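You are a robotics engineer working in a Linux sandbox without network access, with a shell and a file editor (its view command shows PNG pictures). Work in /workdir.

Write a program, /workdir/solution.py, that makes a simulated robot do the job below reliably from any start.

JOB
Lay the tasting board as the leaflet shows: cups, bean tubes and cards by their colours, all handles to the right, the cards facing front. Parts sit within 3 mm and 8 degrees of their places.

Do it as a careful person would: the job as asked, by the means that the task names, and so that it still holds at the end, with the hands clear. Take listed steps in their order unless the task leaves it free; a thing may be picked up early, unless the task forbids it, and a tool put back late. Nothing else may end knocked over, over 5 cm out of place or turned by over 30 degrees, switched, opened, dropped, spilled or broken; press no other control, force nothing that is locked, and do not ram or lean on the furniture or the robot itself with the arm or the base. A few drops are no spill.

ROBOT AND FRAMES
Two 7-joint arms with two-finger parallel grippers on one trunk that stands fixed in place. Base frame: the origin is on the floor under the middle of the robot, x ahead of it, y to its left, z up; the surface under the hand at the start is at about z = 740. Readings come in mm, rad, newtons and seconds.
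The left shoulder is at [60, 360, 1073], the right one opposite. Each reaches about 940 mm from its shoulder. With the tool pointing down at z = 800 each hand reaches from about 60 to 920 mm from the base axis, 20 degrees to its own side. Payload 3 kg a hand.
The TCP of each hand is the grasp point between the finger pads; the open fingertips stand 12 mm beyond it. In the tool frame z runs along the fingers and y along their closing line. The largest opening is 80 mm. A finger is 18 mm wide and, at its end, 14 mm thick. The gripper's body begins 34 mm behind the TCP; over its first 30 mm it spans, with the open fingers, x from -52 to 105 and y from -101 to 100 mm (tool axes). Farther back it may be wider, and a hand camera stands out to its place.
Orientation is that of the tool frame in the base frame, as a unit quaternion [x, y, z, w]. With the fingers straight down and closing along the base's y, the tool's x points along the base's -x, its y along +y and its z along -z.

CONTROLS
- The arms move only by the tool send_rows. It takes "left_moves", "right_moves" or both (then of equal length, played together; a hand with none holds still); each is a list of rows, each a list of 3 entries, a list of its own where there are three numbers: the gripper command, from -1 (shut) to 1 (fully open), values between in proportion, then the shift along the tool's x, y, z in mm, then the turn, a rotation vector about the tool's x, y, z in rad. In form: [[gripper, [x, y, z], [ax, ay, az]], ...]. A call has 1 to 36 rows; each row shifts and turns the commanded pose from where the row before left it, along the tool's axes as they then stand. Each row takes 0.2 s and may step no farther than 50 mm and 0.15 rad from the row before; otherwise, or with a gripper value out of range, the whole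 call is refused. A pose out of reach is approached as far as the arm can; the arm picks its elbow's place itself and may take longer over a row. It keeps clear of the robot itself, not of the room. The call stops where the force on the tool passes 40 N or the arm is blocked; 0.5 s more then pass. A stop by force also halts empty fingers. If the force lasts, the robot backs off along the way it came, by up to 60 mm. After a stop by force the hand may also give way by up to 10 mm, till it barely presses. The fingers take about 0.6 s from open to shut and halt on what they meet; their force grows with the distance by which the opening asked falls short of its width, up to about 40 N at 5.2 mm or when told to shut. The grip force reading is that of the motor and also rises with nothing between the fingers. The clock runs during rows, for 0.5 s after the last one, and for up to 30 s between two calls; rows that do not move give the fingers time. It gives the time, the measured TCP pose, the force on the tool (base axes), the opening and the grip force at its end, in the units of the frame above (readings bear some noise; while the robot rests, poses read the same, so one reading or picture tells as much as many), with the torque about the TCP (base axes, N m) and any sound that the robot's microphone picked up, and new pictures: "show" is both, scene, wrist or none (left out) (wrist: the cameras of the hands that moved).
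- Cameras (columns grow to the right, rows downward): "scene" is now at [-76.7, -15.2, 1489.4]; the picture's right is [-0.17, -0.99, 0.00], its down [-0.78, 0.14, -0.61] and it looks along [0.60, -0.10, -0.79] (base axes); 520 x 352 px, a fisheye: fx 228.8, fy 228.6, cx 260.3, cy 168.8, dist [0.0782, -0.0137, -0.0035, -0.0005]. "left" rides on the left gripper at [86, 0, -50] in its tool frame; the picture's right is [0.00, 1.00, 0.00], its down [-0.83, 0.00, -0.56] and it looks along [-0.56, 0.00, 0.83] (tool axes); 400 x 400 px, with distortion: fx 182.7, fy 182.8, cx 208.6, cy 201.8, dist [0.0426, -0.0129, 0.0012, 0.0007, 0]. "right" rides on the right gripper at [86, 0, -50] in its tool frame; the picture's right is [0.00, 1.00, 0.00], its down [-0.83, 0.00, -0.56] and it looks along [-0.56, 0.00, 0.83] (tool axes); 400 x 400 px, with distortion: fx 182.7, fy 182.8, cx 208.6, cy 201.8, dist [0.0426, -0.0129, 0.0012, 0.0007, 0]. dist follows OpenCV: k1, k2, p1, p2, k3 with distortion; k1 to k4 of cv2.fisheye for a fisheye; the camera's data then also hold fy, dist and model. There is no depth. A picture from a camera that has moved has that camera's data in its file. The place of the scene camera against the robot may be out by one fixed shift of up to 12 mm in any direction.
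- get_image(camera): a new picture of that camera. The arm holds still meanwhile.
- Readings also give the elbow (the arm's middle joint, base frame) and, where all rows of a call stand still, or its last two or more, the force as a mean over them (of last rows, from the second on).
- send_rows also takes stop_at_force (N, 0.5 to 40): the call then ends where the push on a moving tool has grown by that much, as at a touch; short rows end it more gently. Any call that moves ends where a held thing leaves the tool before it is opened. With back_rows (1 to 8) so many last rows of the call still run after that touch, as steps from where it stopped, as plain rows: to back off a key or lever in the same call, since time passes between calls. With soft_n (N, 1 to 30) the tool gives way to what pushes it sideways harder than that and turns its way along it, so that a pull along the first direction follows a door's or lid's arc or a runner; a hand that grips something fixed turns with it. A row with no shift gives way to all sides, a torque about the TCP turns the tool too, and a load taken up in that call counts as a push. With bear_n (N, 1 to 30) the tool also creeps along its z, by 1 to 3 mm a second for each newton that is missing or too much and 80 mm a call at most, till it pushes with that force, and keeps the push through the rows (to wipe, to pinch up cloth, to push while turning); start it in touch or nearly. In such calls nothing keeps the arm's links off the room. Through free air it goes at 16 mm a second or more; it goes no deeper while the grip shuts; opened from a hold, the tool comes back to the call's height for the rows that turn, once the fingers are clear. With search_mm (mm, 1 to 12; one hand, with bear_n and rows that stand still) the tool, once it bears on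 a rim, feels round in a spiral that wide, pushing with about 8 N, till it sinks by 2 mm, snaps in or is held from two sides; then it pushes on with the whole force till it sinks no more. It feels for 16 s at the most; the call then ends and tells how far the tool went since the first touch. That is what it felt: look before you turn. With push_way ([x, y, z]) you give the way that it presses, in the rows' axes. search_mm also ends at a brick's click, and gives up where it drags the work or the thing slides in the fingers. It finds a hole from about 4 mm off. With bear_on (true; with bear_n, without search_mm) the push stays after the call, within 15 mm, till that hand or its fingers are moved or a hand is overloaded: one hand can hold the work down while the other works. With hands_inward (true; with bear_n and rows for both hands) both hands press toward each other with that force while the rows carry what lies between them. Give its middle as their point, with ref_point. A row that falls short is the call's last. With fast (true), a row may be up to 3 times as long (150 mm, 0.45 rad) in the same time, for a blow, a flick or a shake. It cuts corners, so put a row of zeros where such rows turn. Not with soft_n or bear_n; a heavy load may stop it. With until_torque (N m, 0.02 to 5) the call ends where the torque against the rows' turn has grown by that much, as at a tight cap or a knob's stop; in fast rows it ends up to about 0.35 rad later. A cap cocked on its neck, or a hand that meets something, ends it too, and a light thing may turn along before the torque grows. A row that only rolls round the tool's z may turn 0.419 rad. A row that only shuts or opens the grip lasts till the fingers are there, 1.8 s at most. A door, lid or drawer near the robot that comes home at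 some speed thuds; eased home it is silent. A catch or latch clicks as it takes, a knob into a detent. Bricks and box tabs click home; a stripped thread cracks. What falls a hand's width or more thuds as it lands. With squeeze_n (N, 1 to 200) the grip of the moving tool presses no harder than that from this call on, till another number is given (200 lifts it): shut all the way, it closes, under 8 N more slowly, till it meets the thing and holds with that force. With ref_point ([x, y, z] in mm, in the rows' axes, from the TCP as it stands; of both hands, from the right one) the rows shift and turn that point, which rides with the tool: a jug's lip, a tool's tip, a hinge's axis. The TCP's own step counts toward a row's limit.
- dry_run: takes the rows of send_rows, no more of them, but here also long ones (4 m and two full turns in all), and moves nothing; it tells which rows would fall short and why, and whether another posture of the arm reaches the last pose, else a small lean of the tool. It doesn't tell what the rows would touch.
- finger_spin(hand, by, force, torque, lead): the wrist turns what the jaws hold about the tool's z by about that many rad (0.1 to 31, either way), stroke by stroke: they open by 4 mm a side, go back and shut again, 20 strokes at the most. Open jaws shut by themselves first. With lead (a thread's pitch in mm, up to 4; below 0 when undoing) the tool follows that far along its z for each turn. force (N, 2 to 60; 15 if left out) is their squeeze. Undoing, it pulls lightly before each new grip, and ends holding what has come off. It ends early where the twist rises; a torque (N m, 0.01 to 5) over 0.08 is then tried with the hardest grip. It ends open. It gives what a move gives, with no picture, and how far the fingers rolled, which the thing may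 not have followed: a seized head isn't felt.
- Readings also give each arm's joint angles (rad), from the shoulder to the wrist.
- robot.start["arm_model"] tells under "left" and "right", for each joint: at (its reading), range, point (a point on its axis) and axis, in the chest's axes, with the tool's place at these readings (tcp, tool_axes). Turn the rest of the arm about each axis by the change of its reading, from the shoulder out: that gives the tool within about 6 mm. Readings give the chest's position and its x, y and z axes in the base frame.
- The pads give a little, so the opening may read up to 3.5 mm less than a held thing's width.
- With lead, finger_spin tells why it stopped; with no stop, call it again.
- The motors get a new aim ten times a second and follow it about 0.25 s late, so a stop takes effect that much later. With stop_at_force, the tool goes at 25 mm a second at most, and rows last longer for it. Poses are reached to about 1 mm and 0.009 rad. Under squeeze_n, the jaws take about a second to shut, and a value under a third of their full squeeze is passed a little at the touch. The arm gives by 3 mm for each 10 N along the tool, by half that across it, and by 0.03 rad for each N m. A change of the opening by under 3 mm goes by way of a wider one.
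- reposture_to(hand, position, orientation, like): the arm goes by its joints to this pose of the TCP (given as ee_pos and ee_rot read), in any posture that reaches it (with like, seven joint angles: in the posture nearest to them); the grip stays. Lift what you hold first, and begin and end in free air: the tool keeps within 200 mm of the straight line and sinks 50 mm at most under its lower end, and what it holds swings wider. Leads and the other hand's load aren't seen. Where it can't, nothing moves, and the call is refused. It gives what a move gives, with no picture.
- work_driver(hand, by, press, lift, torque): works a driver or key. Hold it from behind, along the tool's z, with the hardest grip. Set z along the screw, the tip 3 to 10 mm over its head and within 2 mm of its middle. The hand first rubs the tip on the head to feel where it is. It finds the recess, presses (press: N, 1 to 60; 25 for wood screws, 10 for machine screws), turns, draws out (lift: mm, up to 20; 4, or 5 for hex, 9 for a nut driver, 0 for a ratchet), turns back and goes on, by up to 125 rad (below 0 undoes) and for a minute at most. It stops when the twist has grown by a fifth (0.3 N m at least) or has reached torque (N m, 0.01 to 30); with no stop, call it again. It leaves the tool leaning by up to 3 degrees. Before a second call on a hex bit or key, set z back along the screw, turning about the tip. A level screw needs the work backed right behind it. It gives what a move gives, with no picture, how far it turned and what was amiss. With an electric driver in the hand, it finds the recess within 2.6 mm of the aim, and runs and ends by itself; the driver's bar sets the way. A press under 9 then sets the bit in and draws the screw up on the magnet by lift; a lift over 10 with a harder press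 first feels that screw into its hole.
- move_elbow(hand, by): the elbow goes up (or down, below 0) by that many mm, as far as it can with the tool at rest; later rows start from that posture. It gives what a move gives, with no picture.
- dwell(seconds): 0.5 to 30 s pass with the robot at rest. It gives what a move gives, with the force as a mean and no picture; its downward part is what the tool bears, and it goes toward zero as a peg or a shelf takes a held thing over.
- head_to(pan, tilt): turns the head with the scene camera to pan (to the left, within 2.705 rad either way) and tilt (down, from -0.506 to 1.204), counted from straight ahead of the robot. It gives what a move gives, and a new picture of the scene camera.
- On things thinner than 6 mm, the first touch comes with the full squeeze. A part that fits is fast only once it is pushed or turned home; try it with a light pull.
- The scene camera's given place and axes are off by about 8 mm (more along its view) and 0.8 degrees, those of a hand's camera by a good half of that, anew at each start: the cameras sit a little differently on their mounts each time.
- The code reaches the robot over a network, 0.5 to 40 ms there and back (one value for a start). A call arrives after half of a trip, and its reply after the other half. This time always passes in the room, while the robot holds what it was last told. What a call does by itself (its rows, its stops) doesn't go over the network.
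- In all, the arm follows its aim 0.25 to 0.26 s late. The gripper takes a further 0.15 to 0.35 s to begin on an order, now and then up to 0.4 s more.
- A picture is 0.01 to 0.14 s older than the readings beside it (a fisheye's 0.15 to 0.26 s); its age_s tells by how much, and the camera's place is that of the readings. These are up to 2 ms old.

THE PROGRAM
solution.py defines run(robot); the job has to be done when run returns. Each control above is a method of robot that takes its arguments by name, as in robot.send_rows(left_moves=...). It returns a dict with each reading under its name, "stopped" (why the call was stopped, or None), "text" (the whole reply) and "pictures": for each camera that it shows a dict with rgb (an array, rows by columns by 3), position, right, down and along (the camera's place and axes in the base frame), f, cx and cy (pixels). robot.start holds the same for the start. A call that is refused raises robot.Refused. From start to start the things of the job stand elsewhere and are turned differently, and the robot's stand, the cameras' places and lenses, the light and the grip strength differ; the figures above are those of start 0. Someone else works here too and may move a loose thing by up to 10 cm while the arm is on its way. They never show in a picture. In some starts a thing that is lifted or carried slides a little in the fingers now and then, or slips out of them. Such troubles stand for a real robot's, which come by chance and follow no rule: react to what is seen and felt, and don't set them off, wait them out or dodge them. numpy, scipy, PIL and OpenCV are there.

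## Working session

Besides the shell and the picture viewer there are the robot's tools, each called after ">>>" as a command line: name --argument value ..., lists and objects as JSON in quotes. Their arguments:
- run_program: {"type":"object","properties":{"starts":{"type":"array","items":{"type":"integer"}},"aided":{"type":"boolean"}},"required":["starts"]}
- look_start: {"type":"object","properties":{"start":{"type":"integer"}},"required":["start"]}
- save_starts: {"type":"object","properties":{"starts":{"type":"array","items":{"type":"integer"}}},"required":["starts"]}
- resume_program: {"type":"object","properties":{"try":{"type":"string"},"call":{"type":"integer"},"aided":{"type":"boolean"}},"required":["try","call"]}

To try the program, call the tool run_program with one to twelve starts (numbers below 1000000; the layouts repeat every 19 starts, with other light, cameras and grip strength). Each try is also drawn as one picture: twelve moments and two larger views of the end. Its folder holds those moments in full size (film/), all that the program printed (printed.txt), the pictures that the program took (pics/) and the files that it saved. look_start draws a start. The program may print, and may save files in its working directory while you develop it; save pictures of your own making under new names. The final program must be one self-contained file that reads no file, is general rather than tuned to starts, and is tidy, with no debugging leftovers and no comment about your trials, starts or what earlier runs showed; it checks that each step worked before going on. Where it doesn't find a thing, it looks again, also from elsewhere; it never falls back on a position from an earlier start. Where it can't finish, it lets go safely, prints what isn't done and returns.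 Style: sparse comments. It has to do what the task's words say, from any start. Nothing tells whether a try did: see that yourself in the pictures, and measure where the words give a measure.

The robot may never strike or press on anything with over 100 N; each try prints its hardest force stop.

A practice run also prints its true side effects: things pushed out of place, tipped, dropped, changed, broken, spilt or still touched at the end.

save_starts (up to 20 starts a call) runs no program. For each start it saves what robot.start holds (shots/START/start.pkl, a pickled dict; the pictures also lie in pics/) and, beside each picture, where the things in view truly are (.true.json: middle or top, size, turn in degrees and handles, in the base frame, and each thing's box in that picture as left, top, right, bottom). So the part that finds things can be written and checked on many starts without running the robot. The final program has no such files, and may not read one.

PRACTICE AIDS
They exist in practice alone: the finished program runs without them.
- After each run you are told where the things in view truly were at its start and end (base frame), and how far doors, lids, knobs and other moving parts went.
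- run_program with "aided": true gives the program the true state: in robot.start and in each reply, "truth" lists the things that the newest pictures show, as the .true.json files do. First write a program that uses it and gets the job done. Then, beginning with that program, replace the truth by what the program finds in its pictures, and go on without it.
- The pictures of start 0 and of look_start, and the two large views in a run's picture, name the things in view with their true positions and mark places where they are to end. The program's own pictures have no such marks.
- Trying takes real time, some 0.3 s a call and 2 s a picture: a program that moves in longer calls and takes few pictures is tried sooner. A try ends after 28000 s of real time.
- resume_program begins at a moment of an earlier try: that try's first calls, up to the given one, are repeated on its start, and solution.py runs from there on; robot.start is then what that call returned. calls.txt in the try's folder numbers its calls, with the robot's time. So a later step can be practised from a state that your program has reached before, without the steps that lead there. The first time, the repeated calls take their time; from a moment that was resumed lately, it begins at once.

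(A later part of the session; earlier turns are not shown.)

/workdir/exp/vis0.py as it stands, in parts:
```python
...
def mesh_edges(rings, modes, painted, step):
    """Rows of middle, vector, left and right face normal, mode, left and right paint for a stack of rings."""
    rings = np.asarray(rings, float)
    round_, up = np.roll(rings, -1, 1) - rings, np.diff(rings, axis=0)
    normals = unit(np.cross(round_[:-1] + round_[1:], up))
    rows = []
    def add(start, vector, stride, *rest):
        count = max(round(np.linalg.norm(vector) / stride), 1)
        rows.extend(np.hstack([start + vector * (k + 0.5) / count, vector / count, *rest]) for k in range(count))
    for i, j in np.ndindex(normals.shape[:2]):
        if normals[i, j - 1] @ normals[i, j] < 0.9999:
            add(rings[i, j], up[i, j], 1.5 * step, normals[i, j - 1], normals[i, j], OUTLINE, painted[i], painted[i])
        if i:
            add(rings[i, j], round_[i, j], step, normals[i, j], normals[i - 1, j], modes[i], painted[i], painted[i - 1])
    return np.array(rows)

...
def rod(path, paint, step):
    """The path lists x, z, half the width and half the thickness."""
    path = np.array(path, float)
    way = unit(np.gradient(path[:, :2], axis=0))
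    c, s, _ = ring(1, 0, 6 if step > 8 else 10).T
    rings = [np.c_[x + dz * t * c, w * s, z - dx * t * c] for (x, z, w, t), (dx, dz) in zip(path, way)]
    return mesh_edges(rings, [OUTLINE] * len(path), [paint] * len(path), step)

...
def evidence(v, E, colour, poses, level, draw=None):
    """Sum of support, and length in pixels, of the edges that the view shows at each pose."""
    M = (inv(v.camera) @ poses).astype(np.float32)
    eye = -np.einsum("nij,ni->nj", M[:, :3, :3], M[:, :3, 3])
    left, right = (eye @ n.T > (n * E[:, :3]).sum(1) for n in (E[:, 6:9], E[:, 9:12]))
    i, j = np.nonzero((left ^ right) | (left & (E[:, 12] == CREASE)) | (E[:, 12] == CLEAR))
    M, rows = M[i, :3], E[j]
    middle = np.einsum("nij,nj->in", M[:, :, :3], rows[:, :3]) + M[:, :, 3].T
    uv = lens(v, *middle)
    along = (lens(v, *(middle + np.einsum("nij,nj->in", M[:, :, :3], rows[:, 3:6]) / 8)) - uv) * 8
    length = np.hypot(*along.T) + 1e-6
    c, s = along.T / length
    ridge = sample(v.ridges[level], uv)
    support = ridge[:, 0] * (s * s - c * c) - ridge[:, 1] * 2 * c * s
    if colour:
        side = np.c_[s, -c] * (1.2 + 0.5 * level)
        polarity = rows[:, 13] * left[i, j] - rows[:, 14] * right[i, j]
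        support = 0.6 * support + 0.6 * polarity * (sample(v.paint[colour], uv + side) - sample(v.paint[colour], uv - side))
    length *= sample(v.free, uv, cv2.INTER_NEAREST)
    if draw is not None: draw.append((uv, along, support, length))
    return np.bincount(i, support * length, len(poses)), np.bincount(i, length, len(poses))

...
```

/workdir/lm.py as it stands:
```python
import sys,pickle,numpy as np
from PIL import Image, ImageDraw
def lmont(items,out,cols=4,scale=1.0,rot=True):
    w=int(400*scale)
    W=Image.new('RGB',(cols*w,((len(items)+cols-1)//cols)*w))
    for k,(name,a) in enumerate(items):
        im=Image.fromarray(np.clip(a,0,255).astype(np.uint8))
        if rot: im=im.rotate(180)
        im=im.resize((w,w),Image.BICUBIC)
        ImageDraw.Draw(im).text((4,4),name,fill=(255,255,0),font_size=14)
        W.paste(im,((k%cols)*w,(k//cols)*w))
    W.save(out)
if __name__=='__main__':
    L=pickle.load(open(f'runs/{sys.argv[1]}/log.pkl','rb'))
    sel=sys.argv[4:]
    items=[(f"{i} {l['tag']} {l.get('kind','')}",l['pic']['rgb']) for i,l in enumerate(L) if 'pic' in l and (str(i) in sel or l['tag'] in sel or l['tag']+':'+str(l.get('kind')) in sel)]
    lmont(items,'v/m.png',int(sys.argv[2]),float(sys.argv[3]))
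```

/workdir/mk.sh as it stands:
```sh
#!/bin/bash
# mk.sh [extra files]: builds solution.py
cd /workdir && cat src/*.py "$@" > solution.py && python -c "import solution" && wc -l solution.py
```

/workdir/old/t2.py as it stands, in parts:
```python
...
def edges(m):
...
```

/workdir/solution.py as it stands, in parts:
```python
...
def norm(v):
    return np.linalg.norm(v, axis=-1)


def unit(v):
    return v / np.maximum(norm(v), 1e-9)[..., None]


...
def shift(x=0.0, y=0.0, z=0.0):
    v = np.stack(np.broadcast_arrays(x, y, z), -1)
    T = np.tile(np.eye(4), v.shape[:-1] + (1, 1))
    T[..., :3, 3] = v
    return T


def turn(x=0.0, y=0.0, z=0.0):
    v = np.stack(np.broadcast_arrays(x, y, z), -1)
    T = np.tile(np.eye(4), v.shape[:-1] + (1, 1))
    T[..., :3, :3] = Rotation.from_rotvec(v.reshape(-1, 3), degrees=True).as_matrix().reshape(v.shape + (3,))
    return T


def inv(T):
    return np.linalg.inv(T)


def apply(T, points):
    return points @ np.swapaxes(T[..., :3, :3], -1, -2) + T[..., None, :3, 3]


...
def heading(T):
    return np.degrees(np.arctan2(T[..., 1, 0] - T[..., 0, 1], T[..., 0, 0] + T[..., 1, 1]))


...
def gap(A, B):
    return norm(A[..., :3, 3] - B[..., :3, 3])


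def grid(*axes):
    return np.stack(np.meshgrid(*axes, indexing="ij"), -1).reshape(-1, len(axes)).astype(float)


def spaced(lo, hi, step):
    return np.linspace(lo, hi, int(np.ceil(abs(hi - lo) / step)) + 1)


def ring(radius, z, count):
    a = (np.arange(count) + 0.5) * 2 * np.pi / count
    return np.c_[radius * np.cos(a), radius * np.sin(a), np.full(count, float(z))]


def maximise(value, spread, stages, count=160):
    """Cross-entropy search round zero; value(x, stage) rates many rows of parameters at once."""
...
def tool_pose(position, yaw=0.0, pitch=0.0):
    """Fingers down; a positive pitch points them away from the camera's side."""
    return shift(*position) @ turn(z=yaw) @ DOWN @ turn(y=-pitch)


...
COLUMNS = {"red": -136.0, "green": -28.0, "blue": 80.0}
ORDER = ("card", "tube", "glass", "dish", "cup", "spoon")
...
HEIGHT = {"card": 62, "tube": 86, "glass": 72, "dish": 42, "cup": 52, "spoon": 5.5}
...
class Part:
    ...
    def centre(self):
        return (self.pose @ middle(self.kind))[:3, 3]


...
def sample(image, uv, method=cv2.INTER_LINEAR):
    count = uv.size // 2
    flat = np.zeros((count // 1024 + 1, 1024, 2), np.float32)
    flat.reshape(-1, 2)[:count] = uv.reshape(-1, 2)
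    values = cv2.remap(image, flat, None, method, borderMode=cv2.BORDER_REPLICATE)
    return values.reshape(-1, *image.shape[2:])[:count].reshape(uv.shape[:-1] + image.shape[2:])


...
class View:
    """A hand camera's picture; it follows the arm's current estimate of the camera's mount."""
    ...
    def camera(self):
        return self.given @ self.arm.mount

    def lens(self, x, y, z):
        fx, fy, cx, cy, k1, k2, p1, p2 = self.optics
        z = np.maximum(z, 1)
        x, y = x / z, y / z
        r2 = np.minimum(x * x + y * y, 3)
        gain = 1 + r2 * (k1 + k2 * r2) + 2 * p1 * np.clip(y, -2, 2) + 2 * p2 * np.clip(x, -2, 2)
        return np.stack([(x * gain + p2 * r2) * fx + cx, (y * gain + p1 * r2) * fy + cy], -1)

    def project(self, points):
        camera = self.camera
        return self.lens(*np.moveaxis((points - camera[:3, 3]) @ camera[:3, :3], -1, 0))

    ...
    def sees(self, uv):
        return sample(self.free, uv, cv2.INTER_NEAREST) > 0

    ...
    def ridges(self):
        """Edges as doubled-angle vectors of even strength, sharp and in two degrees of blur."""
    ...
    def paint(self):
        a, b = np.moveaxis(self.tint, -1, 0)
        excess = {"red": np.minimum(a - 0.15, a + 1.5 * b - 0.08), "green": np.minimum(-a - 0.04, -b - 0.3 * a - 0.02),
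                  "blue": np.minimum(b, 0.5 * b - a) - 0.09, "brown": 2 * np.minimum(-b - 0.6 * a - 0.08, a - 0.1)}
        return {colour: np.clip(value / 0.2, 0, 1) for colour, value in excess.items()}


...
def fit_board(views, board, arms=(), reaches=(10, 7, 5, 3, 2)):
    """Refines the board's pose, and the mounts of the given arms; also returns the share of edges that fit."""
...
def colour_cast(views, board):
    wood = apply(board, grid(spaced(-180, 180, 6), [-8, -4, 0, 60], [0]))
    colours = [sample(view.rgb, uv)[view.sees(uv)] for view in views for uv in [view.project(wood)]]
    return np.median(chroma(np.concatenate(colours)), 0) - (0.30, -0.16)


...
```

>>> run_program --starts '[3,4,6,7,8,9,10,12,15,17]' --aided true

```text
start 3: the program ran to its end; ended at 78 s after 50 calls; force stops 0; side effects: none; picture: runs/013_start3/film.png
truly, at the start (base frame, mm): tasting board middle [591.0, 111.0, 752.0], turned -93.0 degrees; red origin card middle [575.0, -171.0, 779.0], turned -87.0 degrees; red bean tube middle [690.0, -243.0, 791.0], turned -87.0 degrees; small water glass middle [429.0, 253.0, 776.0], turned 164.0 degrees; red tasting cup middle [662.0, 493.0, 774.0], turned -69.0 degrees; tasting spoon middle [471.0, -315.0, 759.0], turned 3.0 degrees; green origin card middle [695.0, -164.0, 779.0], turned -87.0 degrees; green bean tube middle [480.0, -256.0, 791.0], turned -87.0 degrees; small water glass middle [695.0, 375.0, 784.0], turned 64.0 degrees; green tasting cup middle [472.0, 489.0, 774.0], turned -104.0 degrees; tasting spoon middle [589.0, -308.0, 759.0], turned 3.0 degrees; blue origin card middle [456.0, -178.0, 779.0], turned -87.0 degrees; blue bean tube middle [585.0, -250.0, 791.0], turned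 -87.0 degrees; small water glass middle [438.0, 382.0, 784.0], turned 109.0 degrees; blue tasting cup middle [572.0, 492.0, 774.0], turned -54.0 degrees; tasting spoon middle [706.0, -301.0, 759.0], turned 3.0 degrees
truly, at the end (base frame, mm): tasting board middle [591.0, 111.0, 752.0], turned -93.0 degrees; red origin card middle [575.0, -171.0, 779.0], turned -87.0 degrees; red bean tube middle [690.0, -243.0, 791.0], turned -87.0 degrees; small water glass middle [429.0, 253.0, 776.0], turned 164.0 degrees; red tasting cup middle [662.0, 493.0, 774.0], turned -69.0 degrees; tasting spoon middle [471.0, -315.0, 759.0], turned 3.0 degrees; green origin card middle [695.0, -164.0, 779.0], turned -87.0 degrees; green bean tube middle [480.0, -256.0, 791.0], turned -87.0 degrees; small water glass middle [695.0, 375.0, 784.0], turned 64.0 degrees; green tasting cup middle [472.0, 489.0, 774.0], turned -104.0 degrees; tasting spoon middle [589.0, -308.0, 759.0], turned 3.0 degrees; blue origin card middle [456.0, -178.0, 779.0], turned -87.0 degrees; blue bean tube middle [585.0, -250.0, 791.0], turned -87.0 degrees; small water glass middle [438.0, 382.0, 784.0], turned 109.0 degrees; blue tasting cup middle [572.0, 492.0, 774.0], turned -54.0 degrees; tasting spoon middle [706.0, -301.0, 759.0], turned 3.0 degrees
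17.9 19.8 [np.float64(0.44), np.float64(0.98)] [-0.7, -0.3] [591.3, 111.7, 763.7] -92.6

start 4: the program ran to its end; ended at 78 s after 50 calls; force stops 0; side effects: none; picture: runs/013_start4/film.png
truly, at the start (base frame, mm): tasting board middle [458.0, -84.0, 752.0], turned -90.0 degrees; red origin card middle [445.0, -347.0, 779.0], turned -88.0 degrees; red bean tube middle [557.0, -423.0, 791.0], turned -88.0 degrees; small water glass middle [499.0, 202.0, 784.0], turned 148.0 degrees; red tasting cup middle [510.0, 294.0, 774.0], turned -70.0 degrees; tasting spoon middle [335.0, -488.0, 759.0], turned 2.0 degrees; green origin card middle [565.0, -343.0, 779.0], turned -88.0 degrees; green bean tube middle [347.0, -428.0, 791.0], turned -88.0 degrees; small water glass middle [297.0, 100.0, 776.0], turned -108.0 degrees; green tasting cup middle [332.0, 278.0, 774.0], turned -94.0 degrees; tasting spoon middle [453.0, -484.0, 759.0], turned 2.0 degrees; blue origin card middle [325.0, -350.0, 779.0], turned -88.0 degrees; blue bean tube middle [452.0, -425.0, 791.0], turned -88.0 degrees; small water glass middle [292.0, -92.0, 776.0], turned 84.0 degrees; blue tasting cup middle [420.0, 295.0, 774.0], turned -55.0 degrees; tasting spoon middle [571.0, -481.0, 759.0], turned 2.0 degrees
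truly, at the end (base frame, mm): tasting board middle [458.0, -84.0, 752.0], turned -90.0 degrees; red origin card middle [445.0, -347.0, 779.0], turned -88.0 degrees; red bean tube middle [557.0, -423.0, 791.0], turned -88.0 degrees; small water glass middle [499.0, 202.0, 784.0], turned 148.0 degrees; red tasting cup middle [510.0, 294.0, 774.0], turned -70.0 degrees; tasting spoon middle [335.0, -488.0, 759.0], turned 2.0 degrees; green origin card middle [565.0, -343.0, 779.0], turned -88.0 degrees; green bean tube middle [347.0, -428.0, 791.0], turned -88.0 degrees; small water glass middle [297.0, 100.0, 776.0], turned -108.0 degrees; green tasting cup middle [332.0, 278.0, 774.0], turned -94.0 degrees; tasting spoon middle [453.0, -484.0, 759.0], turned 2.0 degrees; blue origin card middle [325.0, -350.0, 779.0], turned -88.0 degrees; blue bean tube middle [452.0, -425.0, 791.0], turned -88.0 degrees; small water glass middle [292.0, -92.0, 776.0], turned 84.0 degrees; blue tasting cup middle [420.0, 295.0, 774.0], turned -55.0 degrees; tasting spoon middle [571.0, -481.0, 759.0], turned 2.0 degrees
20.2 18.6 [np.float64(0.43), np.float64(0.96)] [-2.7, 0.7] [457.3, -83.3, 763.7] -89.6

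start 6: the program ran to its end; ended at 78 s after 50 calls; force stops 0; side effects: none; picture: runs/013_start6/film.png
truly, at the start (base frame, mm): tasting board middle [660.0, -38.0, 752.0], turned -86.0 degrees; red origin card middle [635.0, -316.0, 779.0], turned -91.0 degrees; red bean tube middle [744.0, -397.0, 791.0], turned -91.0 degrees; small water glass middle [488.0, 139.0, 761.0], turned -13.0 degrees; red tasting cup middle [697.0, 359.0, 774.0], turned -70.0 degrees; tasting spoon middle [520.0, -451.0, 759.0], turned -1.0 degrees; green origin card middle [755.0, -318.0, 779.0], turned -91.0 degrees; green bean tube middle [534.0, -393.0, 791.0], turned -91.0 degrees; small water glass middle [491.0, 52.0, 776.0], turned -150.0 degrees; green tasting cup middle [502.0, 347.0, 774.0], turned -83.0 degrees; tasting spoon middle [638.0, -454.0, 759.0], turned -1.0 degrees; blue origin card middle [515.0, -313.0, 779.0], turned -91.0 degrees; blue bean tube middle [639.0, -395.0, 791.0], turned -91.0 degrees; small water glass middle [674.0, 257.0, 784.0], turned -90.0 degrees; blue tasting cup middle [607.0, 359.0, 774.0], turned -55.0 degrees; tasting spoon middle [756.0, -456.0, 759.0], turned -1.0 degrees
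truly, at the end (base frame, mm): tasting board middle [660.0, -38.0, 752.0], turned -86.0 degrees; red origin card middle [635.0, -316.0, 779.0], turned -91.0 degrees; red bean tube middle [744.0, -397.0, 791.0], turned -91.0 degrees; small water glass middle [488.0, 139.0, 761.0], turned -13.0 degrees; red tasting cup middle [697.0, 359.0, 774.0], turned -70.0 degrees; tasting spoon middle [520.0, -451.0, 759.0], turned -1.0 degrees; green origin card middle [755.0, -318.0, 779.0], turned -91.0 degrees; green bean tube middle [534.0, -393.0, 791.0], turned -91.0 degrees; small water glass middle [491.0, 52.0, 776.0], turned -150.0 degrees; green tasting cup middle [502.0, 347.0, 774.0], turned -83.0 degrees; tasting spoon middle [638.0, -454.0, 759.0], turned -1.0 degrees; blue origin card middle [515.0, -313.0, 779.0], turned -91.0 degrees; blue bean tube middle [639.0, -395.0, 791.0], turned -91.0 degrees; small water glass middle [674.0, 257.0, 784.0], turned -90.0 degrees; blue tasting cup middle [607.0, 359.0, 774.0], turned -55.0 degrees; tasting spoon middle [756.0, -456.0, 759.0], turned -1.0 degrees
17.7 19.8 [np.float64(0.46), np.float64(0.99)] [6.6, 1.2] [658.6, -38.8, 763.7] -86.2

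start 7: the program ran to its end; ended at 79 s after 50 calls; force stops 0; side effects: none; picture: runs/013_start7/film.png
truly, at the start (base frame, mm): tasting board middle [653.0, 21.0, 752.0], turned -93.0 degrees; red origin card middle [617.0, -268.0, 779.0], turned -90.0 degrees; red bean tube middle [728.0, -347.0, 791.0], turned -90.0 degrees; small water glass middle [524.0, 309.0, 784.0], turned -85.0 degrees; red tasting cup middle [700.0, 428.0, 774.0], turned -65.0 degrees; tasting spoon middle [505.0, -407.0, 759.0], turned 0.0 degrees; green origin card middle [737.0, -268.0, 779.0], turned -90.0 degrees; green bean tube middle [518.0, -348.0, 791.0], turned -90.0 degrees; small water glass middle [622.0, 318.0, 784.0], turned 156.0 degrees; green tasting cup middle [512.0, 410.0, 774.0], turned -100.0 degrees; tasting spoon middle [623.0, -406.0, 759.0], turned 0.0 degrees; blue origin card middle [497.0, -269.0, 779.0], turned -90.0 degrees; blue bean tube middle [623.0, -347.0, 791.0], turned -90.0 degrees; small water glass middle [478.0, 194.0, 776.0], turned -15.0 degrees; blue tasting cup middle [611.0, 420.0, 774.0], turned -50.0 degrees; tasting spoon middle [741.0, -406.0, 759.0], turned 0.0 degrees
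truly, at the end (base frame, mm): tasting board middle [653.0, 21.0, 752.0], turned -93.0 degrees; red origin card middle [617.0, -268.0, 779.0], turned -90.0 degrees; red bean tube middle [728.0, -347.0, 791.0], turned -90.0 degrees; small water glass middle [524.0, 309.0, 784.0], turned -85.0 degrees; red tasting cup middle [700.0, 428.0, 774.0], turned -65.0 degrees; tasting spoon middle [505.0, -407.0, 759.0], turned 0.0 degrees; green origin card middle [737.0, -268.0, 779.0], turned -90.0 degrees; green bean tube middle [518.0, -348.0, 791.0], turned -90.0 degrees; small water glass middle [622.0, 318.0, 784.0], turned 156.0 degrees; green tasting cup middle [512.0, 410.0, 774.0], turned -100.0 degrees; tasting spoon middle [623.0, -406.0, 759.0], turned 0.0 degrees; blue origin card middle [497.0, -269.0, 779.0], turned -90.0 degrees; blue bean tube middle [623.0, -347.0, 791.0], turned -90.0 degrees; small water glass middle [478.0, 194.0, 776.0], turned -15.0 degrees; blue tasting cup middle [611.0, 420.0, 774.0], turned -50.0 degrees; tasting spoon middle [741.0, -406.0, 759.0], turned 0.0 degrees
16.3 16.8 [np.float64(0.46), np.float64(1.0)] [-7.4, 5.4] [652.6, 21.4, 763.8] -92.5

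start 8: the program ran to its end; ended at 77 s after 50 calls; force stops 0; side effects: none; picture: runs/013_start8/film.png
truly, at the start (base frame, mm): tasting board middle [494.0, -56.0, 752.0], turned -90.0 degrees; red origin card middle [490.0, -316.0, 779.0], turned -90.0 degrees; red bean tube middle [580.0, -412.0, 791.0], turned -126.0 degrees; small water glass middle [408.0, 230.0, 784.0], turned -35.0 degrees; red tasting cup middle [546.0, 353.0, 774.0], turned -68.0 degrees; tasting spoon middle [377.0, -454.0, 759.0], turned 0.0 degrees; green origin card middle [610.0, -316.0, 779.0], turned -90.0 degrees; green bean tube middle [390.0, -395.0, 791.0], turned -90.0 degrees; small water glass middle [337.0, -90.0, 776.0], turned 173.0 degrees; green tasting cup middle [357.0, 344.0, 774.0], turned -103.0 degrees; tasting spoon middle [495.0, -454.0, 759.0], turned 0.0 degrees; blue origin card middle [370.0, -316.0, 779.0], turned -90.0 degrees; blue bean tube middle [495.0, -395.0, 791.0], turned -90.0 degrees; small water glass middle [719.0, 216.0, 776.0], turned -127.0 degrees; blue tasting cup middle [456.0, 350.0, 774.0], turned -53.0 degrees; tasting spoon middle [613.0, -454.0, 759.0], turned 0.0 degrees
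truly, at the end (base frame, mm): tasting board middle [494.0, -56.0, 752.0], turned -90.0 degrees; red origin card middle [490.0, -316.0, 779.0], turned -90.0 degrees; red bean tube middle [580.0, -412.0, 791.0], turned -126.0 degrees; small water glass middle [408.0, 230.0, 784.0], turned -35.0 degrees; red tasting cup middle [546.0, 353.0, 774.0], turned -68.0 degrees; tasting spoon middle [377.0, -454.0, 759.0], turned 0.0 degrees; green origin card middle [610.0, -316.0, 779.0], turned -90.0 degrees; green bean tube middle [390.0, -395.0, 791.0], turned -90.0 degrees; small water glass middle [337.0, -90.0, 776.0], turned 173.0 degrees; green tasting cup middle [357.0, 344.0, 774.0], turned -103.0 degrees; tasting spoon middle [495.0, -454.0, 759.0], turned 0.0 degrees; blue origin card middle [370.0, -316.0, 779.0], turned -90.0 degrees; blue bean tube middle [495.0, -395.0, 791.0], turned -90.0 degrees; small water glass middle [719.0, 216.0, 776.0], turned -127.0 degrees; blue tasting cup middle [456.0, 350.0, 774.0], turned -53.0 degrees; tasting spoon middle [613.0, -454.0, 759.0], turned 0.0 degrees
21.1 20.3 [np.float64(0.43), np.float64(0.97)] [-6.1, -0.6] [493.9, -56.6, 764.1] -89.9

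start 9: the program ran to its end; ended at 77 s after 50 calls; force stops 0; side effects: none; picture: runs/013_start9/film.png
truly, at the start (base frame, mm): tasting board middle [481.0, -7.0, 752.0], turned -90.0 degrees; red origin card middle [490.0, -266.0, 779.0], turned -90.0 degrees; red bean tube middle [600.0, -345.0, 791.0], turned -90.0 degrees; small water glass middle [309.0, 294.0, 784.0], turned 57.0 degrees; red tasting cup middle [534.0, 402.0, 774.0], turned -70.0 degrees; tasting spoon middle [377.0, -404.0, 759.0], turned 0.0 degrees; green origin card middle [610.0, -266.0, 779.0], turned -90.0 degrees; green bean tube middle [390.0, -345.0, 791.0], turned -90.0 degrees; small water glass middle [318.0, 146.0, 776.0], turned -6.0 degrees; green tasting cup middle [345.0, 403.0, 774.0], turned -105.0 degrees; tasting spoon middle [495.0, -404.0, 759.0], turned 0.0 degrees; blue origin card middle [370.0, -266.0, 779.0], turned -90.0 degrees; blue bean tube middle [495.0, -345.0, 791.0], turned -90.0 degrees; small water glass middle [694.0, 282.0, 776.0], turned -170.0 degrees; blue tasting cup middle [444.0, 403.0, 774.0], turned -55.0 degrees; tasting spoon middle [613.0, -404.0, 759.0], turned 0.0 degrees
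truly, at the end (base frame, mm): tasting board middle [481.0, -7.0, 752.0], turned -90.0 degrees; red origin card middle [490.0, -266.0, 779.0], turned -90.0 degrees; red bean tube middle [600.0, -345.0, 791.0], turned -90.0 degrees; small water glass middle [309.0, 294.0, 784.0], turned 57.0 degrees; red tasting cup middle [534.0, 402.0, 774.0], turned -70.0 degrees; tasting spoon middle [377.0, -404.0, 759.0], turned 0.0 degrees; green origin card middle [610.0, -266.0, 779.0], turned -90.0 degrees; green bean tube middle [390.0, -345.0, 791.0], turned -90.0 degrees; small water glass middle [318.0, 146.0, 776.0], turned -6.0 degrees; green tasting cup middle [345.0, 403.0, 774.0], turned -105.0 degrees; tasting spoon middle [495.0, -404.0, 759.0], turned 0.0 degrees; blue origin card middle [370.0, -266.0, 779.0], turned -90.0 degrees; blue bean tube middle [495.0, -345.0, 791.0], turned -90.0 degrees; small water glass middle [694.0, 282.0, 776.0], turned -170.0 degrees; blue tasting cup middle [444.0, 403.0, 774.0], turned -55.0 degrees; tasting spoon middle [613.0, -404.0, 759.0], turned 0.0 degrees
19.3 18.8 [np.float64(0.44), np.float64(0.97)] [4.0, 13.5] [480.0, -6.5, 763.9] -89.9

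start 10: the program ran to its end; ended at 79 s after 50 calls; force stops 0; side effects: none; picture: runs/013_start10/film.png
truly, at the start (base frame, mm): tasting board middle [610.0, -40.0, 752.0], turned -90.0 degrees; red origin card middle [600.0, -322.0, 779.0], turned -89.0 degrees; red bean tube middle [711.0, -398.0, 791.0], turned -89.0 degrees; small water glass middle [485.0, 207.0, 784.0], turned 15.0 degrees; red tasting cup middle [660.0, 337.0, 774.0], turned -73.0 degrees; tasting spoon middle [490.0, -463.0, 759.0], turned 1.0 degrees; green origin card middle [720.0, -319.0, 779.0], turned -89.0 degrees; green bean tube middle [501.0, -403.0, 791.0], turned -89.0 degrees; small water glass middle [427.0, -9.0, 776.0], turned 26.0 degrees; green tasting cup middle [471.0, 347.0, 774.0], turned -108.0 degrees; tasting spoon middle [608.0, -460.0, 759.0], turned 1.0 degrees; blue origin card middle [480.0, -325.0, 779.0], turned -89.0 degrees; blue bean tube middle [606.0, -401.0, 791.0], turned -89.0 degrees; small water glass middle [631.0, 236.0, 784.0], turned -93.0 degrees; blue tasting cup middle [570.0, 343.0, 774.0], turned -58.0 degrees; tasting spoon middle [726.0, -457.0, 759.0], turned 1.0 degrees
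truly, at the end (base frame, mm): tasting board middle [610.0, -40.0, 752.0], turned -90.0 degrees; red origin card middle [600.0, -322.0, 779.0], turned -89.0 degrees; red bean tube middle [711.0, -398.0, 791.0], turned -89.0 degrees; small water glass middle [485.0, 207.0, 784.0], turned 15.0 degrees; red tasting cup middle [660.0, 337.0, 774.0], turned -73.0 degrees; tasting spoon middle [490.0, -463.0, 759.0], turned 1.0 degrees; green origin card middle [720.0, -319.0, 779.0], turned -89.0 degrees; green bean tube middle [501.0, -403.0, 791.0], turned -89.0 degrees; small water glass middle [427.0, -9.0, 776.0], turned 26.0 degrees; green tasting cup middle [471.0, 347.0, 774.0], turned -108.0 degrees; tasting spoon middle [608.0, -460.0, 759.0], turned 1.0 degrees; blue origin card middle [480.0, -325.0, 779.0], turned -89.0 degrees; blue bean tube middle [606.0, -401.0, 791.0], turned -89.0 degrees; small water glass middle [631.0, 236.0, 784.0], turned -93.0 degrees; blue tasting cup middle [570.0, 343.0, 774.0], turned -58.0 degrees; tasting spoon middle [726.0, -457.0, 759.0], turned 1.0 degrees
19.2 19.0 [np.float64(0.45), np.float64(0.98)] [1.2, -3.8] [609.2, -39.8, 764.1] -90.0

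start 12: the program ran to its end; ended at 79 s after 50 calls; force stops 0; side effects: none; picture: runs/013_start12/film.png
truly, at the start (base frame, mm): tasting board middle [513.0, 4.0, 752.0], turned -84.0 degrees; red origin card middle [528.0, -272.0, 779.0], turned -87.0 degrees; red bean tube middle [642.0, -345.0, 791.0], turned -87.0 degrees; small water glass middle [788.0, 359.0, 762.0], turned -83.0 degrees; red tasting cup middle [610.0, 394.0, 774.0], turned -70.0 degrees; tasting spoon middle [422.0, -416.0, 759.0], turned 3.0 degrees; green origin card middle [648.0, -266.0, 779.0], turned -87.0 degrees; green bean tube middle [432.0, -356.0, 791.0], turned -87.0 degrees; small water glass middle [470.0, 581.0, 776.0], turned -165.0 degrees; green tasting cup middle [421.0, 393.0, 774.0], turned -105.0 degrees; tasting spoon middle [540.0, -410.0, 759.0], turned 3.0 degrees; blue origin card middle [408.0, -278.0, 779.0], turned -87.0 degrees; blue bean tube middle [537.0, -351.0, 791.0], turned -87.0 degrees; small water glass middle [610.0, 286.0, 784.0], turned -74.0 degrees; blue tasting cup middle [520.0, 395.0, 774.0], turned -55.0 degrees; tasting spoon middle [658.0, -404.0, 759.0], turned 3.0 degrees
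truly, at the end (base frame, mm): tasting board middle [513.0, 4.0, 752.0], turned -84.0 degrees; red origin card middle [528.0, -272.0, 779.0], turned -87.0 degrees; red bean tube middle [642.0, -345.0, 791.0], turned -87.0 degrees; small water glass middle [788.0, 359.0, 762.0], turned -83.0 degrees; red tasting cup middle [610.0, 394.0, 774.0], turned -70.0 degrees; tasting spoon middle [422.0, -416.0, 759.0], turned 3.0 degrees; green origin card middle [648.0, -266.0, 779.0], turned -87.0 degrees; green bean tube middle [432.0, -356.0, 791.0], turned -87.0 degrees; small water glass middle [470.0, 581.0, 776.0], turned -165.0 degrees; green tasting cup middle [421.0, 393.0, 774.0], turned -105.0 degrees; tasting spoon middle [540.0, -410.0, 759.0], turned 3.0 degrees; blue origin card middle [408.0, -278.0, 779.0], turned -87.0 degrees; blue bean tube middle [537.0, -351.0, 791.0], turned -87.0 degrees; small water glass middle [610.0, 286.0, 784.0], turned -74.0 degrees; blue tasting cup middle [520.0, 395.0, 774.0], turned -55.0 degrees; tasting spoon middle [658.0, -404.0, 759.0], turned 3.0 degrees
20.7 20.3 [np.float64(0.46), np.float64(0.99)] [-6.7, 7.6] [513.3, 3.6, 764.2] -84.5

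start 15: the program ran to its end; ended at 78 s after 50 calls; force stops 0; side effects: none; picture: runs/013_start15/film.png
truly, at the start (base frame, mm): tasting board middle [623.0, -90.0, 752.0], turned 99.0 degrees; red origin card middle [609.0, -363.0, 779.0], turned -90.0 degrees; red bean tube middle [719.0, -441.0, 791.0], turned -90.0 degrees; small water glass middle [435.0, 179.0, 784.0], turned 59.0 degrees; red tasting cup middle [665.0, 309.0, 774.0], turned -73.0 degrees; tasting spoon middle [496.0, -501.0, 759.0], turned 0.0 degrees; green origin card middle [729.0, -362.0, 779.0], turned -90.0 degrees; green bean tube middle [509.0, -442.0, 791.0], turned -90.0 degrees; small water glass middle [555.0, 212.0, 784.0], turned -93.0 degrees; green tasting cup middle [476.0, 317.0, 774.0], turned -108.0 degrees; tasting spoon middle [614.0, -501.0, 759.0], turned 0.0 degrees; blue origin card middle [489.0, -363.0, 779.0], turned -90.0 degrees; blue bean tube middle [614.0, -442.0, 791.0], turned -90.0 degrees; small water glass middle [637.0, 208.0, 784.0], turned -93.0 degrees; blue tasting cup middle [575.0, 314.0, 774.0], turned -58.0 degrees; tasting spoon middle [732.0, -500.0, 759.0], turned 0.0 degrees
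truly, at the end (base frame, mm): tasting board middle [623.0, -90.0, 752.0], turned 99.0 degrees; red origin card middle [609.0, -363.0, 779.0], turned -90.0 degrees; red bean tube middle [719.0, -441.0, 791.0], turned -90.0 degrees; small water glass middle [435.0, 179.0, 784.0], turned 59.0 degrees; red tasting cup middle [665.0, 309.0, 774.0], turned -73.0 degrees; tasting spoon middle [496.0, -501.0, 759.0], turned 0.0 degrees; green origin card middle [729.0, -362.0, 779.0], turned -90.0 degrees; green bean tube middle [509.0, -442.0, 791.0], turned -90.0 degrees; small water glass middle [555.0, 212.0, 784.0], turned -93.0 degrees; green tasting cup middle [476.0, 317.0, 774.0], turned -108.0 degrees; tasting spoon middle [614.0, -501.0, 759.0], turned 0.0 degrees; blue origin card middle [489.0, -363.0, 779.0], turned -90.0 degrees; blue bean tube middle [614.0, -442.0, 791.0], turned -90.0 degrees; small water glass middle [637.0, 208.0, 784.0], turned -93.0 degrees; blue tasting cup middle [575.0, 314.0, 774.0], turned -58.0 degrees; tasting spoon middle [732.0, -500.0, 759.0], turned 0.0 degrees
16.2 18.0 [np.float64(0.97), np.float64(0.44)] [3.6, 2.1] [623.6, -89.9, 763.3] 99.3

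start 17: the program ran to its end; ended at 79 s after 50 calls; force stops 0; side effects: none; picture: runs/013_start17/film.png
truly, at the start (base frame, mm): tasting board middle [616.0, -28.0, 752.0], turned -86.0 degrees; red origin card middle [587.0, -325.0, 779.0], turned -87.0 degrees; red bean tube middle [720.0, -414.0, 791.0], turned -71.0 degrees; small water glass middle [419.0, 156.0, 776.0], turned -84.0 degrees; red tasting cup middle [662.0, 370.0, 774.0], turned -66.0 degrees; tasting spoon middle [481.0, -468.0, 759.0], turned 3.0 degrees; green origin card middle [706.0, -318.0, 779.0], turned -87.0 degrees; green bean tube middle [491.0, -409.0, 791.0], turned -87.0 degrees; small water glass middle [560.0, 275.0, 784.0], turned -47.0 degrees; green tasting cup middle [456.0, 356.0, 774.0], turned -100.0 degrees; tasting spoon middle [599.0, -462.0, 759.0], turned 3.0 degrees; blue origin card middle [467.0, -331.0, 779.0], turned -87.0 degrees; blue bean tube middle [596.0, -403.0, 791.0], turned -87.0 degrees; small water glass middle [444.0, 81.0, 776.0], turned 72.0 degrees; blue tasting cup middle [554.0, 366.0, 774.0], turned -50.0 degrees; tasting spoon middle [717.0, -456.0, 759.0], turned 3.0 degrees
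truly, at the end (base frame, mm): tasting board middle [616.0, -28.0, 752.0], turned -86.0 degrees; red origin card middle [587.0, -325.0, 779.0], turned -87.0 degrees; red bean tube middle [720.0, -414.0, 791.0], turned -71.0 degrees; small water glass middle [419.0, 156.0, 776.0], turned -84.0 degrees; red tasting cup middle [662.0, 370.0, 774.0], turned -66.0 degrees; tasting spoon middle [481.0, -468.0, 759.0], turned 3.0 degrees; green origin card middle [706.0, -318.0, 779.0], turned -87.0 degrees; green bean tube middle [491.0, -409.0, 791.0], turned -87.0 degrees; small water glass middle [560.0, 275.0, 784.0], turned -47.0 degrees; green tasting cup middle [456.0, 356.0, 774.0], turned -100.0 degrees; tasting spoon middle [599.0, -462.0, 759.0], turned 3.0 degrees; blue origin card middle [467.0, -331.0, 779.0], turned -87.0 degrees; blue bean tube middle [596.0, -403.0, 791.0], turned -87.0 degrees; small water glass middle [444.0, 81.0, 776.0], turned 72.0 degrees; blue tasting cup middle [554.0, 366.0, 774.0], turned -50.0 degrees; tasting spoon middle [717.0, -456.0, 759.0], turned 3.0 degrees
16.4 17.2 [np.float64(0.47), np.float64(0.99)] [-0.6, -0.4] [615.4, -28.4, 764.1] -86.0
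```

```bash
cd /workdir && cat > src/e_find.py <<'EOF'
# ---------------------------------------------------------------- edge models of the parts

OUTLINE, CREASE, CLEAR = 0, 1, 2    # an edge shows: against the background only, also on a near face, from any side


def mesh_edges(rings, modes, painted, step):
    """Rows of middle, vector, left and right face normal, mode, left and right paint for a stack of rings."""
    rings = np.asarray(rings, float)
    around, up = np.roll(rings, -1, 1) - rings, np.diff(rings, axis=0)
    normals = unit(np.cross(around[:-1] + around[1:], up))
    rows = []

    def add(start, vector, stride, *rest):
        count = max(round(norm(vector) / stride), 1)
        rows.extend(np.hstack([start + vector * (k + 0.5) / count, vector / count, *rest]) for k in range(count))

    for i, j in np.ndindex(normals.shape[:2]):
        if normals[i, j - 1] @ normals[i, j] < 0.9999:
            add(rings[i, j], up[i, j], 1.5 * step, normals[i, j - 1], normals[i, j], OUTLINE, painted[i], painted[i])
        if i:
            add(rings[i, j], around[i, j], step, normals[i, j], normals[i - 1, j], modes[i], painted[i], painted[i - 1])
    return np.array(rows)


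def lathe(profile, step, squash=1.0, x=0.0):
    """The profile lists radius, height, the ring's mode and whether the band above it is painted."""
    profile = [(1, profile[0][1], OUTLINE, 0)] + profile + [(1, profile[-1][1], OUTLINE, 0)]
    count = int(np.clip(2 * np.pi * max(p[0] for p in profile) / step, 8, 36))
    rings = [ring(r / np.cos(np.pi / count) ** 0.7, z, count) * [1, squash, 1] + [x, 0, 0] for r, z, _, _ in profile]
    return mesh_edges(rings, [p[2] for p in profile], [p[3] for p in profile], step)


def rod(path, paint, step):
    """The path lists x, z, half the width and half the thickness."""
    path = np.array(path, float)
    ways = unit(np.gradient(path[:, :2], axis=0))
    c, s, _ = ring(1, 0, 6 if step > 8 else 10).T
    rings = [np.c_[x + dz * t * c, w * s, z - dx * t * c] for (x, z, w, t), (dx, dz) in zip(path, ways)]
    return mesh_edges(rings, [OUTLINE] * len(path), [paint] * len(path), step)


def frame(half, low, high, y):
    return [(-half, y, low), (-half, y, high), (half, y, high), (half, y, low)]


def edge_model(kind, step):
    if kind == "card":
        rings = [frame(1, 30, 32, -1), frame(25.6, 23.4, 56.85, -1), frame(30, 0, 62, -1), frame(30, 0, 62, 1), frame(1, 30, 32, 1)]
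        pieces = [mesh_edges(rings, [OUTLINE, CREASE, OUTLINE, OUTLINE], [0, 1, 1, 1], step)]
    elif kind == "tube":
        pieces = [lathe([(11.4, 0, OUTLINE, 0), (10.85, 46, CREASE, 1), (10.85, 74.85, CREASE, 0), (9.4, 85.85, CREASE, 0)], step)]
    elif kind == "glass":
        pieces = [lathe([(19.6, 0, CLEAR, 0), (23.5, 72.5, CLEAR, 0)], step)]
    elif kind == "dish":
        pieces = [lathe([(21.35, 0, OUTLINE, 0), (23.15, 20, OUTLINE, 0), (25.25, 42.1, CREASE, 0), (21.8, 42.1, CREASE, 0)], step)]
    elif kind == "cup":
        a = np.radians(spaced(-115, 115, 6 * step))
        pieces = [lathe([(16.5, 0, OUTLINE, 1), (20.3, 15, OUTLINE, 1), (24.2, 32, OUTLINE, 1), (28.5, 51.15, OUTLINE, 1),
                         (24.65, 52.15, CREASE, 0)], step),
                  rod(np.c_[32 + 8.8 * np.cos(a), 36 + 9.6 * np.sin(a), np.full((len(a), 2), (3.15, 3.6))], 1, step)]
    else:
        pieces = [lathe([(8.2, 1.2, OUTLINE, 0), (13.65, 5.65, CREASE, 0)], step, 0.66, -32.5),
                  rod([(-19, 2.6, 2.4, 1), (38, 2.2, 4.15, 1), (46, 2.2, 2.85, 1), (47, 2.2, 0.3, 0.3)], 0, step)]
    return np.concatenate(pieces).astype(np.float32)


FINE = {kind: edge_model(kind, 4) for kind in ORDER}
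COARSE = {kind: edge_model(kind, 12) for kind in ORDER}

# The leaflet leans back from its lower edge; its outline and its dark picture of the laid board mark it.
LEAFLET_LEAN = turn(x=-30)
LEAFLET_EDGES = np.concatenate([
    mesh_edges(apply(LEAFLET_LEAN @ shift(x), np.array([frame(1, low + 20, low + 22, 0), frame(half, low, high, 0),
                                                       frame(half + 1, low - 1, high + 1, 0)])), [OUTLINE, CREASE], [0, 0], 12)
    for x, half, low, high in ((0, 210, 0, 297), (134.5, 60.5, 13, 76), (0, 67.5, 93, 181))]).astype(np.float32)
LEAFLET_SURFACE = apply(LEAFLET_LEAN, grid(spaced(-212, 212, 12), [0], spaced(0, 300, 12)))


# ---------------------------------------------------------------- finding parts in pictures

def evidence(view, edges, colour, poses, level):
    """For each pose, the support that the view gives to its edges, and their length in pixels."""
    M = (inv(view.camera) @ poses).astype(np.float32)
    eye = -np.einsum("nij,ni->nj", M[:, :3, :3], M[:, :3, 3])
    left, right = (eye @ n.T > (n * edges[:, :3]).sum(1) for n in (edges[:, 6:9], edges[:, 9:12]))
    i, j = np.nonzero((left ^ right) | (left & (edges[:, 12] == CREASE)) | (edges[:, 12] == CLEAR))
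    M, rows = M[i, :3], edges[j]
    points = np.einsum("nij,nj->in", M[:, :, :3], rows[:, :3]) + M[:, :, 3].T
    uv = view.lens(*points)
    along = 8 * (view.lens(*(points + np.einsum("nij,nj->in", M[:, :, :3], rows[:, 3:6]) / 8)) - uv)
    length = np.hypot(*along.T) + 1e-6
    c, s = along.T / length
    ridge = sample(view.ridges[level], uv)
    support = ridge[:, 0] * (s * s - c * c) - ridge[:, 1] * 2 * c * s
    if colour:
        aside = np.c_[s, -c] * (1.2 + 0.5 * level)
        polarity = rows[:, 13] * left[i, j] - rows[:, 14] * right[i, j]
        support = 0.6 * (support + polarity * (sample(view.paint[colour], uv + aside) - sample(view.paint[colour], uv - aside)))
    length *= view.sees(uv)
    return np.bincount(i, support * length, len(poses)), np.bincount(i, length, len(poses))


def score(edges, colour, poses, views, level=0):
    support, length = np.sum([evidence(view, edges, colour, poses, level) for view in views], 0)
    return support / (length + 40)


def refine(edges, colour, pose, views, pivot, spread, levels=(2, 2, 1, 1, 1, 0, 0, 0, 0), count=160):
    """The best pose nearby, and its score; the spread gives the shifts and turns to try along the pivot's axes."""
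    def nudged(x):
        return pivot @ shift(*x.T[:3]) @ turn(*x.T[3:]) @ inv(pivot) @ pose

    pose = nudged(maximise(lambda x, level: score(edges, colour, nudged(x), views, level), spread, levels, count))
    return pose, score(edges, colour, pose[None], views)[0]


def best_views(views, centre, count, size=35):
    """The nearest views that show most of a ball round the centre."""
    ball = centre + size * np.r_[ring(1, 0, 8), np.eye(3)[2:], np.zeros((1, 3))]
    shares = [view.sees(view.project(ball)).mean() for view in views]
    merits = [share ** 2 / norm(view.camera[:3, 3] - centre) for view, share in zip(views, shares)]
    return [views[i] for i in np.argsort(merits)[::-1][:count] if shares[i] >= 0.5]


def sweep(edges, colour, attitudes, spots, views, keep):
    """The most promising poses, well apart, among all attitudes at all spots."""
    found, values = [], []
    tiles = np.unique(spots[:, :2] // 64, axis=0, return_inverse=True)[1].ravel()
    for tile in range(tiles.max(initial=-1) + 1):
        here = spots[tiles == tile]
        near = best_views(views, here.mean(0) + (0, 0, 20), 5, 50)
        if len(near) < 2:
            continue
        poses = (shift(*here.T)[:, None] @ attitudes).reshape(-1, 4, 4)
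        for some, share in ((near[:2], 12), (near, 8)):
            value = score(edges, colour, poses, some, 2)
            order = np.argsort(-value)[:len(poses) // share + 12]
            poses, value = poses[order], value[order]
        found += list(poses)
        values += list(value)
    kept = []
    for T in (found[i] for i in np.argsort(values)[::-1]):
        if len(kept) == keep:
            break
        if all(gap(T, other) > 14 or (T[:3, :3] * other[:3, :3]).sum() < 2.5 for other in kept):
            kept.append(T)
    return kept


def find_leaflet(views, behind):
    """The leaflet's pose, looked for round the given one, and its score."""
    tries = behind @ shift(*grid(spaced(-200, 200, 5), spaced(-70, 130, 4)).T)
    tries = (tries[:, None] @ turn(z=spaced(-15, 15, 3))).reshape(-1, 4, 4)
    near = best_views(views, behind[:3, 3] + (30, 0, 50), 6, 120)
    value = np.concatenate([score(LEAFLET_EDGES[::4], None, some, near[:3], 2) for some in np.array_split(tries, 10)])
    return max((refine(LEAFLET_EDGES, None, T, near, T, (4, 4, 2, 0, 0, 1.5)) for T in tries[np.argsort(-value)[:6]]),
               key=lambda result: result[1])


EOF
cat > dev.py <<'EOF'
import pickle,time,sys,glob
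import numpy as np
from lm import lmont
import solution as S
from solution import *
class FakeArm(Arm):
    def __init__(s,name):
        s.name=name; s.side=1 if name=='left' else -1; s.mount=np.eye(4); s.l=None; s.white=0; s.shoulder=np.array([60,360.*s.side,1073.]); s.home=tool_pose((420,490*s.side,1080)); s.aim=s.home; s.opening=80
    def pose(s): return s.l['tool']
    def width(s): return s.l['width']
    def can_reach(s,*t): return True
def truth_parts(truth):
    out=[]
    for t in truth or []:
        w=t['name'].split(); kind={'pot':'dish'}.get(w[-1],w[-1])
        if kind not in HEIGHT: continue
        T=shift(*t['centre'])@turn(z=t['yaw'])@shift(-9.5 if kind=='cup' else 0,0,-HEIGHT[kind]/2)
        p=Part(kind,w[0] if w[0] in COLUMNS else None,T); p.tilt=t['tilt']; out.append(p)
    return out
def load(run):
    L=pickle.load(open(f'runs/{run}/log.pkl','rb'))
    arms={n:FakeArm(n) for n in('left','right')}
    b=[l for l in L if l['tag']=='board'][0]
    for n in arms: arms[n].mount=b['mounts'][n]
    for l in L:
        if 'pic' in l:
            a=arms[l['hand']]; a.l=l; l['view']=View(l['pic'],a)
    base=[l for l in L if l['tag'] in('cal','survey')]
    board=b['board']
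    if run<'013': board,q=fit_board([l['view'] for l in base],board,list(arms.values()),reaches=(3,2))
    for n,a in arms.items(): a.white=colour_cast([l['view'] for l in L if l['tag']=='cal' and l['hand']==n],board)
    parts=[]
    for l in base:
        for n in truth_parts(l['truth']):
            if not any(o.kind==n.kind and gap(o.pose,n.pose)<5 for o in parts): parts.append(n)
    return L,arms,board,[l['view'] for l in base],parts
def say(*a):
    print(*[np.round(x,1).tolist() if isinstance(x,(np.ndarray,float,np.floating)) else x for x in a],flush=True)
OLD=['009_start0','011_start1','011_start2','011_start5','011_start13']
NEW=['013_start%d'%k for k in (3,4,6,7,8,9,10,12,15,17)]
def show(v,E,pose,size=400,pad=1.25):
    M=inv(v.camera)@pose; eye=-M[:3,:3].T@M[:3,3]
    l,r=((E[:,k:k+3]*(eye-E[:,:3])).sum(1)>0 for k in(6,9)); e=E[(l^r)|(l&(E[:,12]==1))|(E[:,12]==2)]
    a,b=(v.project(apply(pose,e[:,:3]+s*e[:,3:6])) for s in(-.2,.2)); ok=(np.abs(a-200)<230).all(1); a,b=a[ok],b[ok]
    c=(a.min(0)+a.max(0))/2; k=size/(np.ptp(a,axis=0).max()*pad+6)
    im=cv2.warpAffine(v.rgb,np.array([[k,0,size/2-k*c[0]],[0,k,size/2-k*c[1]]]),(size,size),flags=cv2.INTER_CUBIC); im=np.clip(im*220/np.percentile(im,98),0,255).astype(np.uint8)
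    for p,q in zip(a,b): cv2.line(im,*[tuple((((x-c)*k+size/2)*16).astype(int).tolist()) for x in(p,q)],(255,0,255),1,cv2.LINE_AA,4)
    return im
EOF
./mk.sh exp/collect.py && cat > t_l.py <<'EOF'
from dev import *
for run in NEW+OLD:
    L,arms,board,views,parts=load(run); t=time.time()
    lf=[t for l in L if l.get('truth') for t in l['truth'] if 'leaflet' in t['name']]
    c=board[:3,3]; T,s=find_leaflet([l['view'] for l in L if l['tag']=='cal'],shift(c[0]+165,c[1],c[2]-16)@turn(z=-90))
    T2,s2=find_leaflet(views,shift(c[0]+165,c[1],c[2]-16)@turn(z=-90))
    say(run,len(parts),T[:3,3]-c,heading(T),s*100,'|',T2[:3,3]-c,heading(T2),s2*100,(lf[0]['centre']-c,lf[0]['yaw']) if lf else '',time.time()-t)
EOF
python t_l.py
```

```text
741 solution.py
013_start3 16 [197.8, 10.3, -16.8] -90.0 61.9 | [197.8, 10.3, -16.8] -90.0 61.9 (array([294.7355555 ,   9.2979478 , 109.33244589]), -90.0) 4.9
013_start4 16 [190.2, -37.3, -17.4] -88.7 54.0 | [190.2, -37.3, -17.4] -88.7 54.0  4.4
013_start6 16 [177.8, -45.8, -16.9] -90.2 60.0 | [177.8, -45.8, -16.9] -90.2 60.0 (array([275.40043689, -46.15769114, 109.34502062]), -90.0) 4.3
013_start7 16 [176.3, -51.3, -17.2] -86.7 58.5 | [176.3, -51.3, -17.2] -86.7 58.5 (array([272.35016558, -46.41614267, 109.21474632]), -87.0) 4.3
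013_start8 16 [197.1, -18.5, -16.6] -88.8 58.0 | [197.1, -18.5, -16.6] -88.8 58.0 (array([294.0932926 , -16.38447201, 108.87501526]), -89.0) 4.7
013_start9 16 [203.4, 23.2, -16.8] -91.6 65.0 | [203.4, 23.2, -16.8] -91.6 65.0 (array([301.02772574,  19.46670644, 109.07663583]), -92.0) 4.7
013_start10 16 [191.9, -3.1, -16.8] -85.9 60.4 | [191.9, -3.1, -16.8] -85.9 60.4  4.5
013_start12 15 [224.1, -12.2, -17.1] -87.6 56.3 | [224.1, -12.2, -17.1] -87.6 56.3  4.4
013_start15 16 [177.2, -5.6, -17.2] -86.3 61.0 | [177.2, -5.6, -17.2] -86.3 61.0 (array([ 2.72406703e+02, -9.42412501e-02,  1.09731207e+02]), -86.0) 4.4
013_start17 16 [178.1, -46.7, -17.3] -88.3 62.6 | [178.1, -46.7, -17.3] -88.3 62.6  4.4
009_start0 16 [165.5, 26.0, -16.9] -89.0 66.0 | [165.6, 26.0, -17.0] -89.0 63.2 (array([260.93558029,  27.42922151, 108.86454807]), -89.0) 4.7
011_start1 16 [181.9, -26.7, -16.4] -89.1 57.0 | [182.6, -26.8, -17.3] -89.1 56.0  4.0
011_start2 16 [233.3, -34.8, -18.1] -91.4 63.6 | [233.4, -35.1, -18.1] -91.4 62.5  4.5
011_start5 16 [213.4, -0.0, -17.5] -90.6 63.1 | [212.8, 0.0, -17.0] -90.6 62.3 (array([309.78588389,  -2.23242958, 109.2760742 ]), -91.0) 4.4
011_start13 16 [161.4, -32.1, -17.8] -88.5 62.2 | [161.4, -32.1, -17.9] -88.5 60.6 (array([256.77643544, -31.68356235, 109.3396288 ]), -88.0) 4.2
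```

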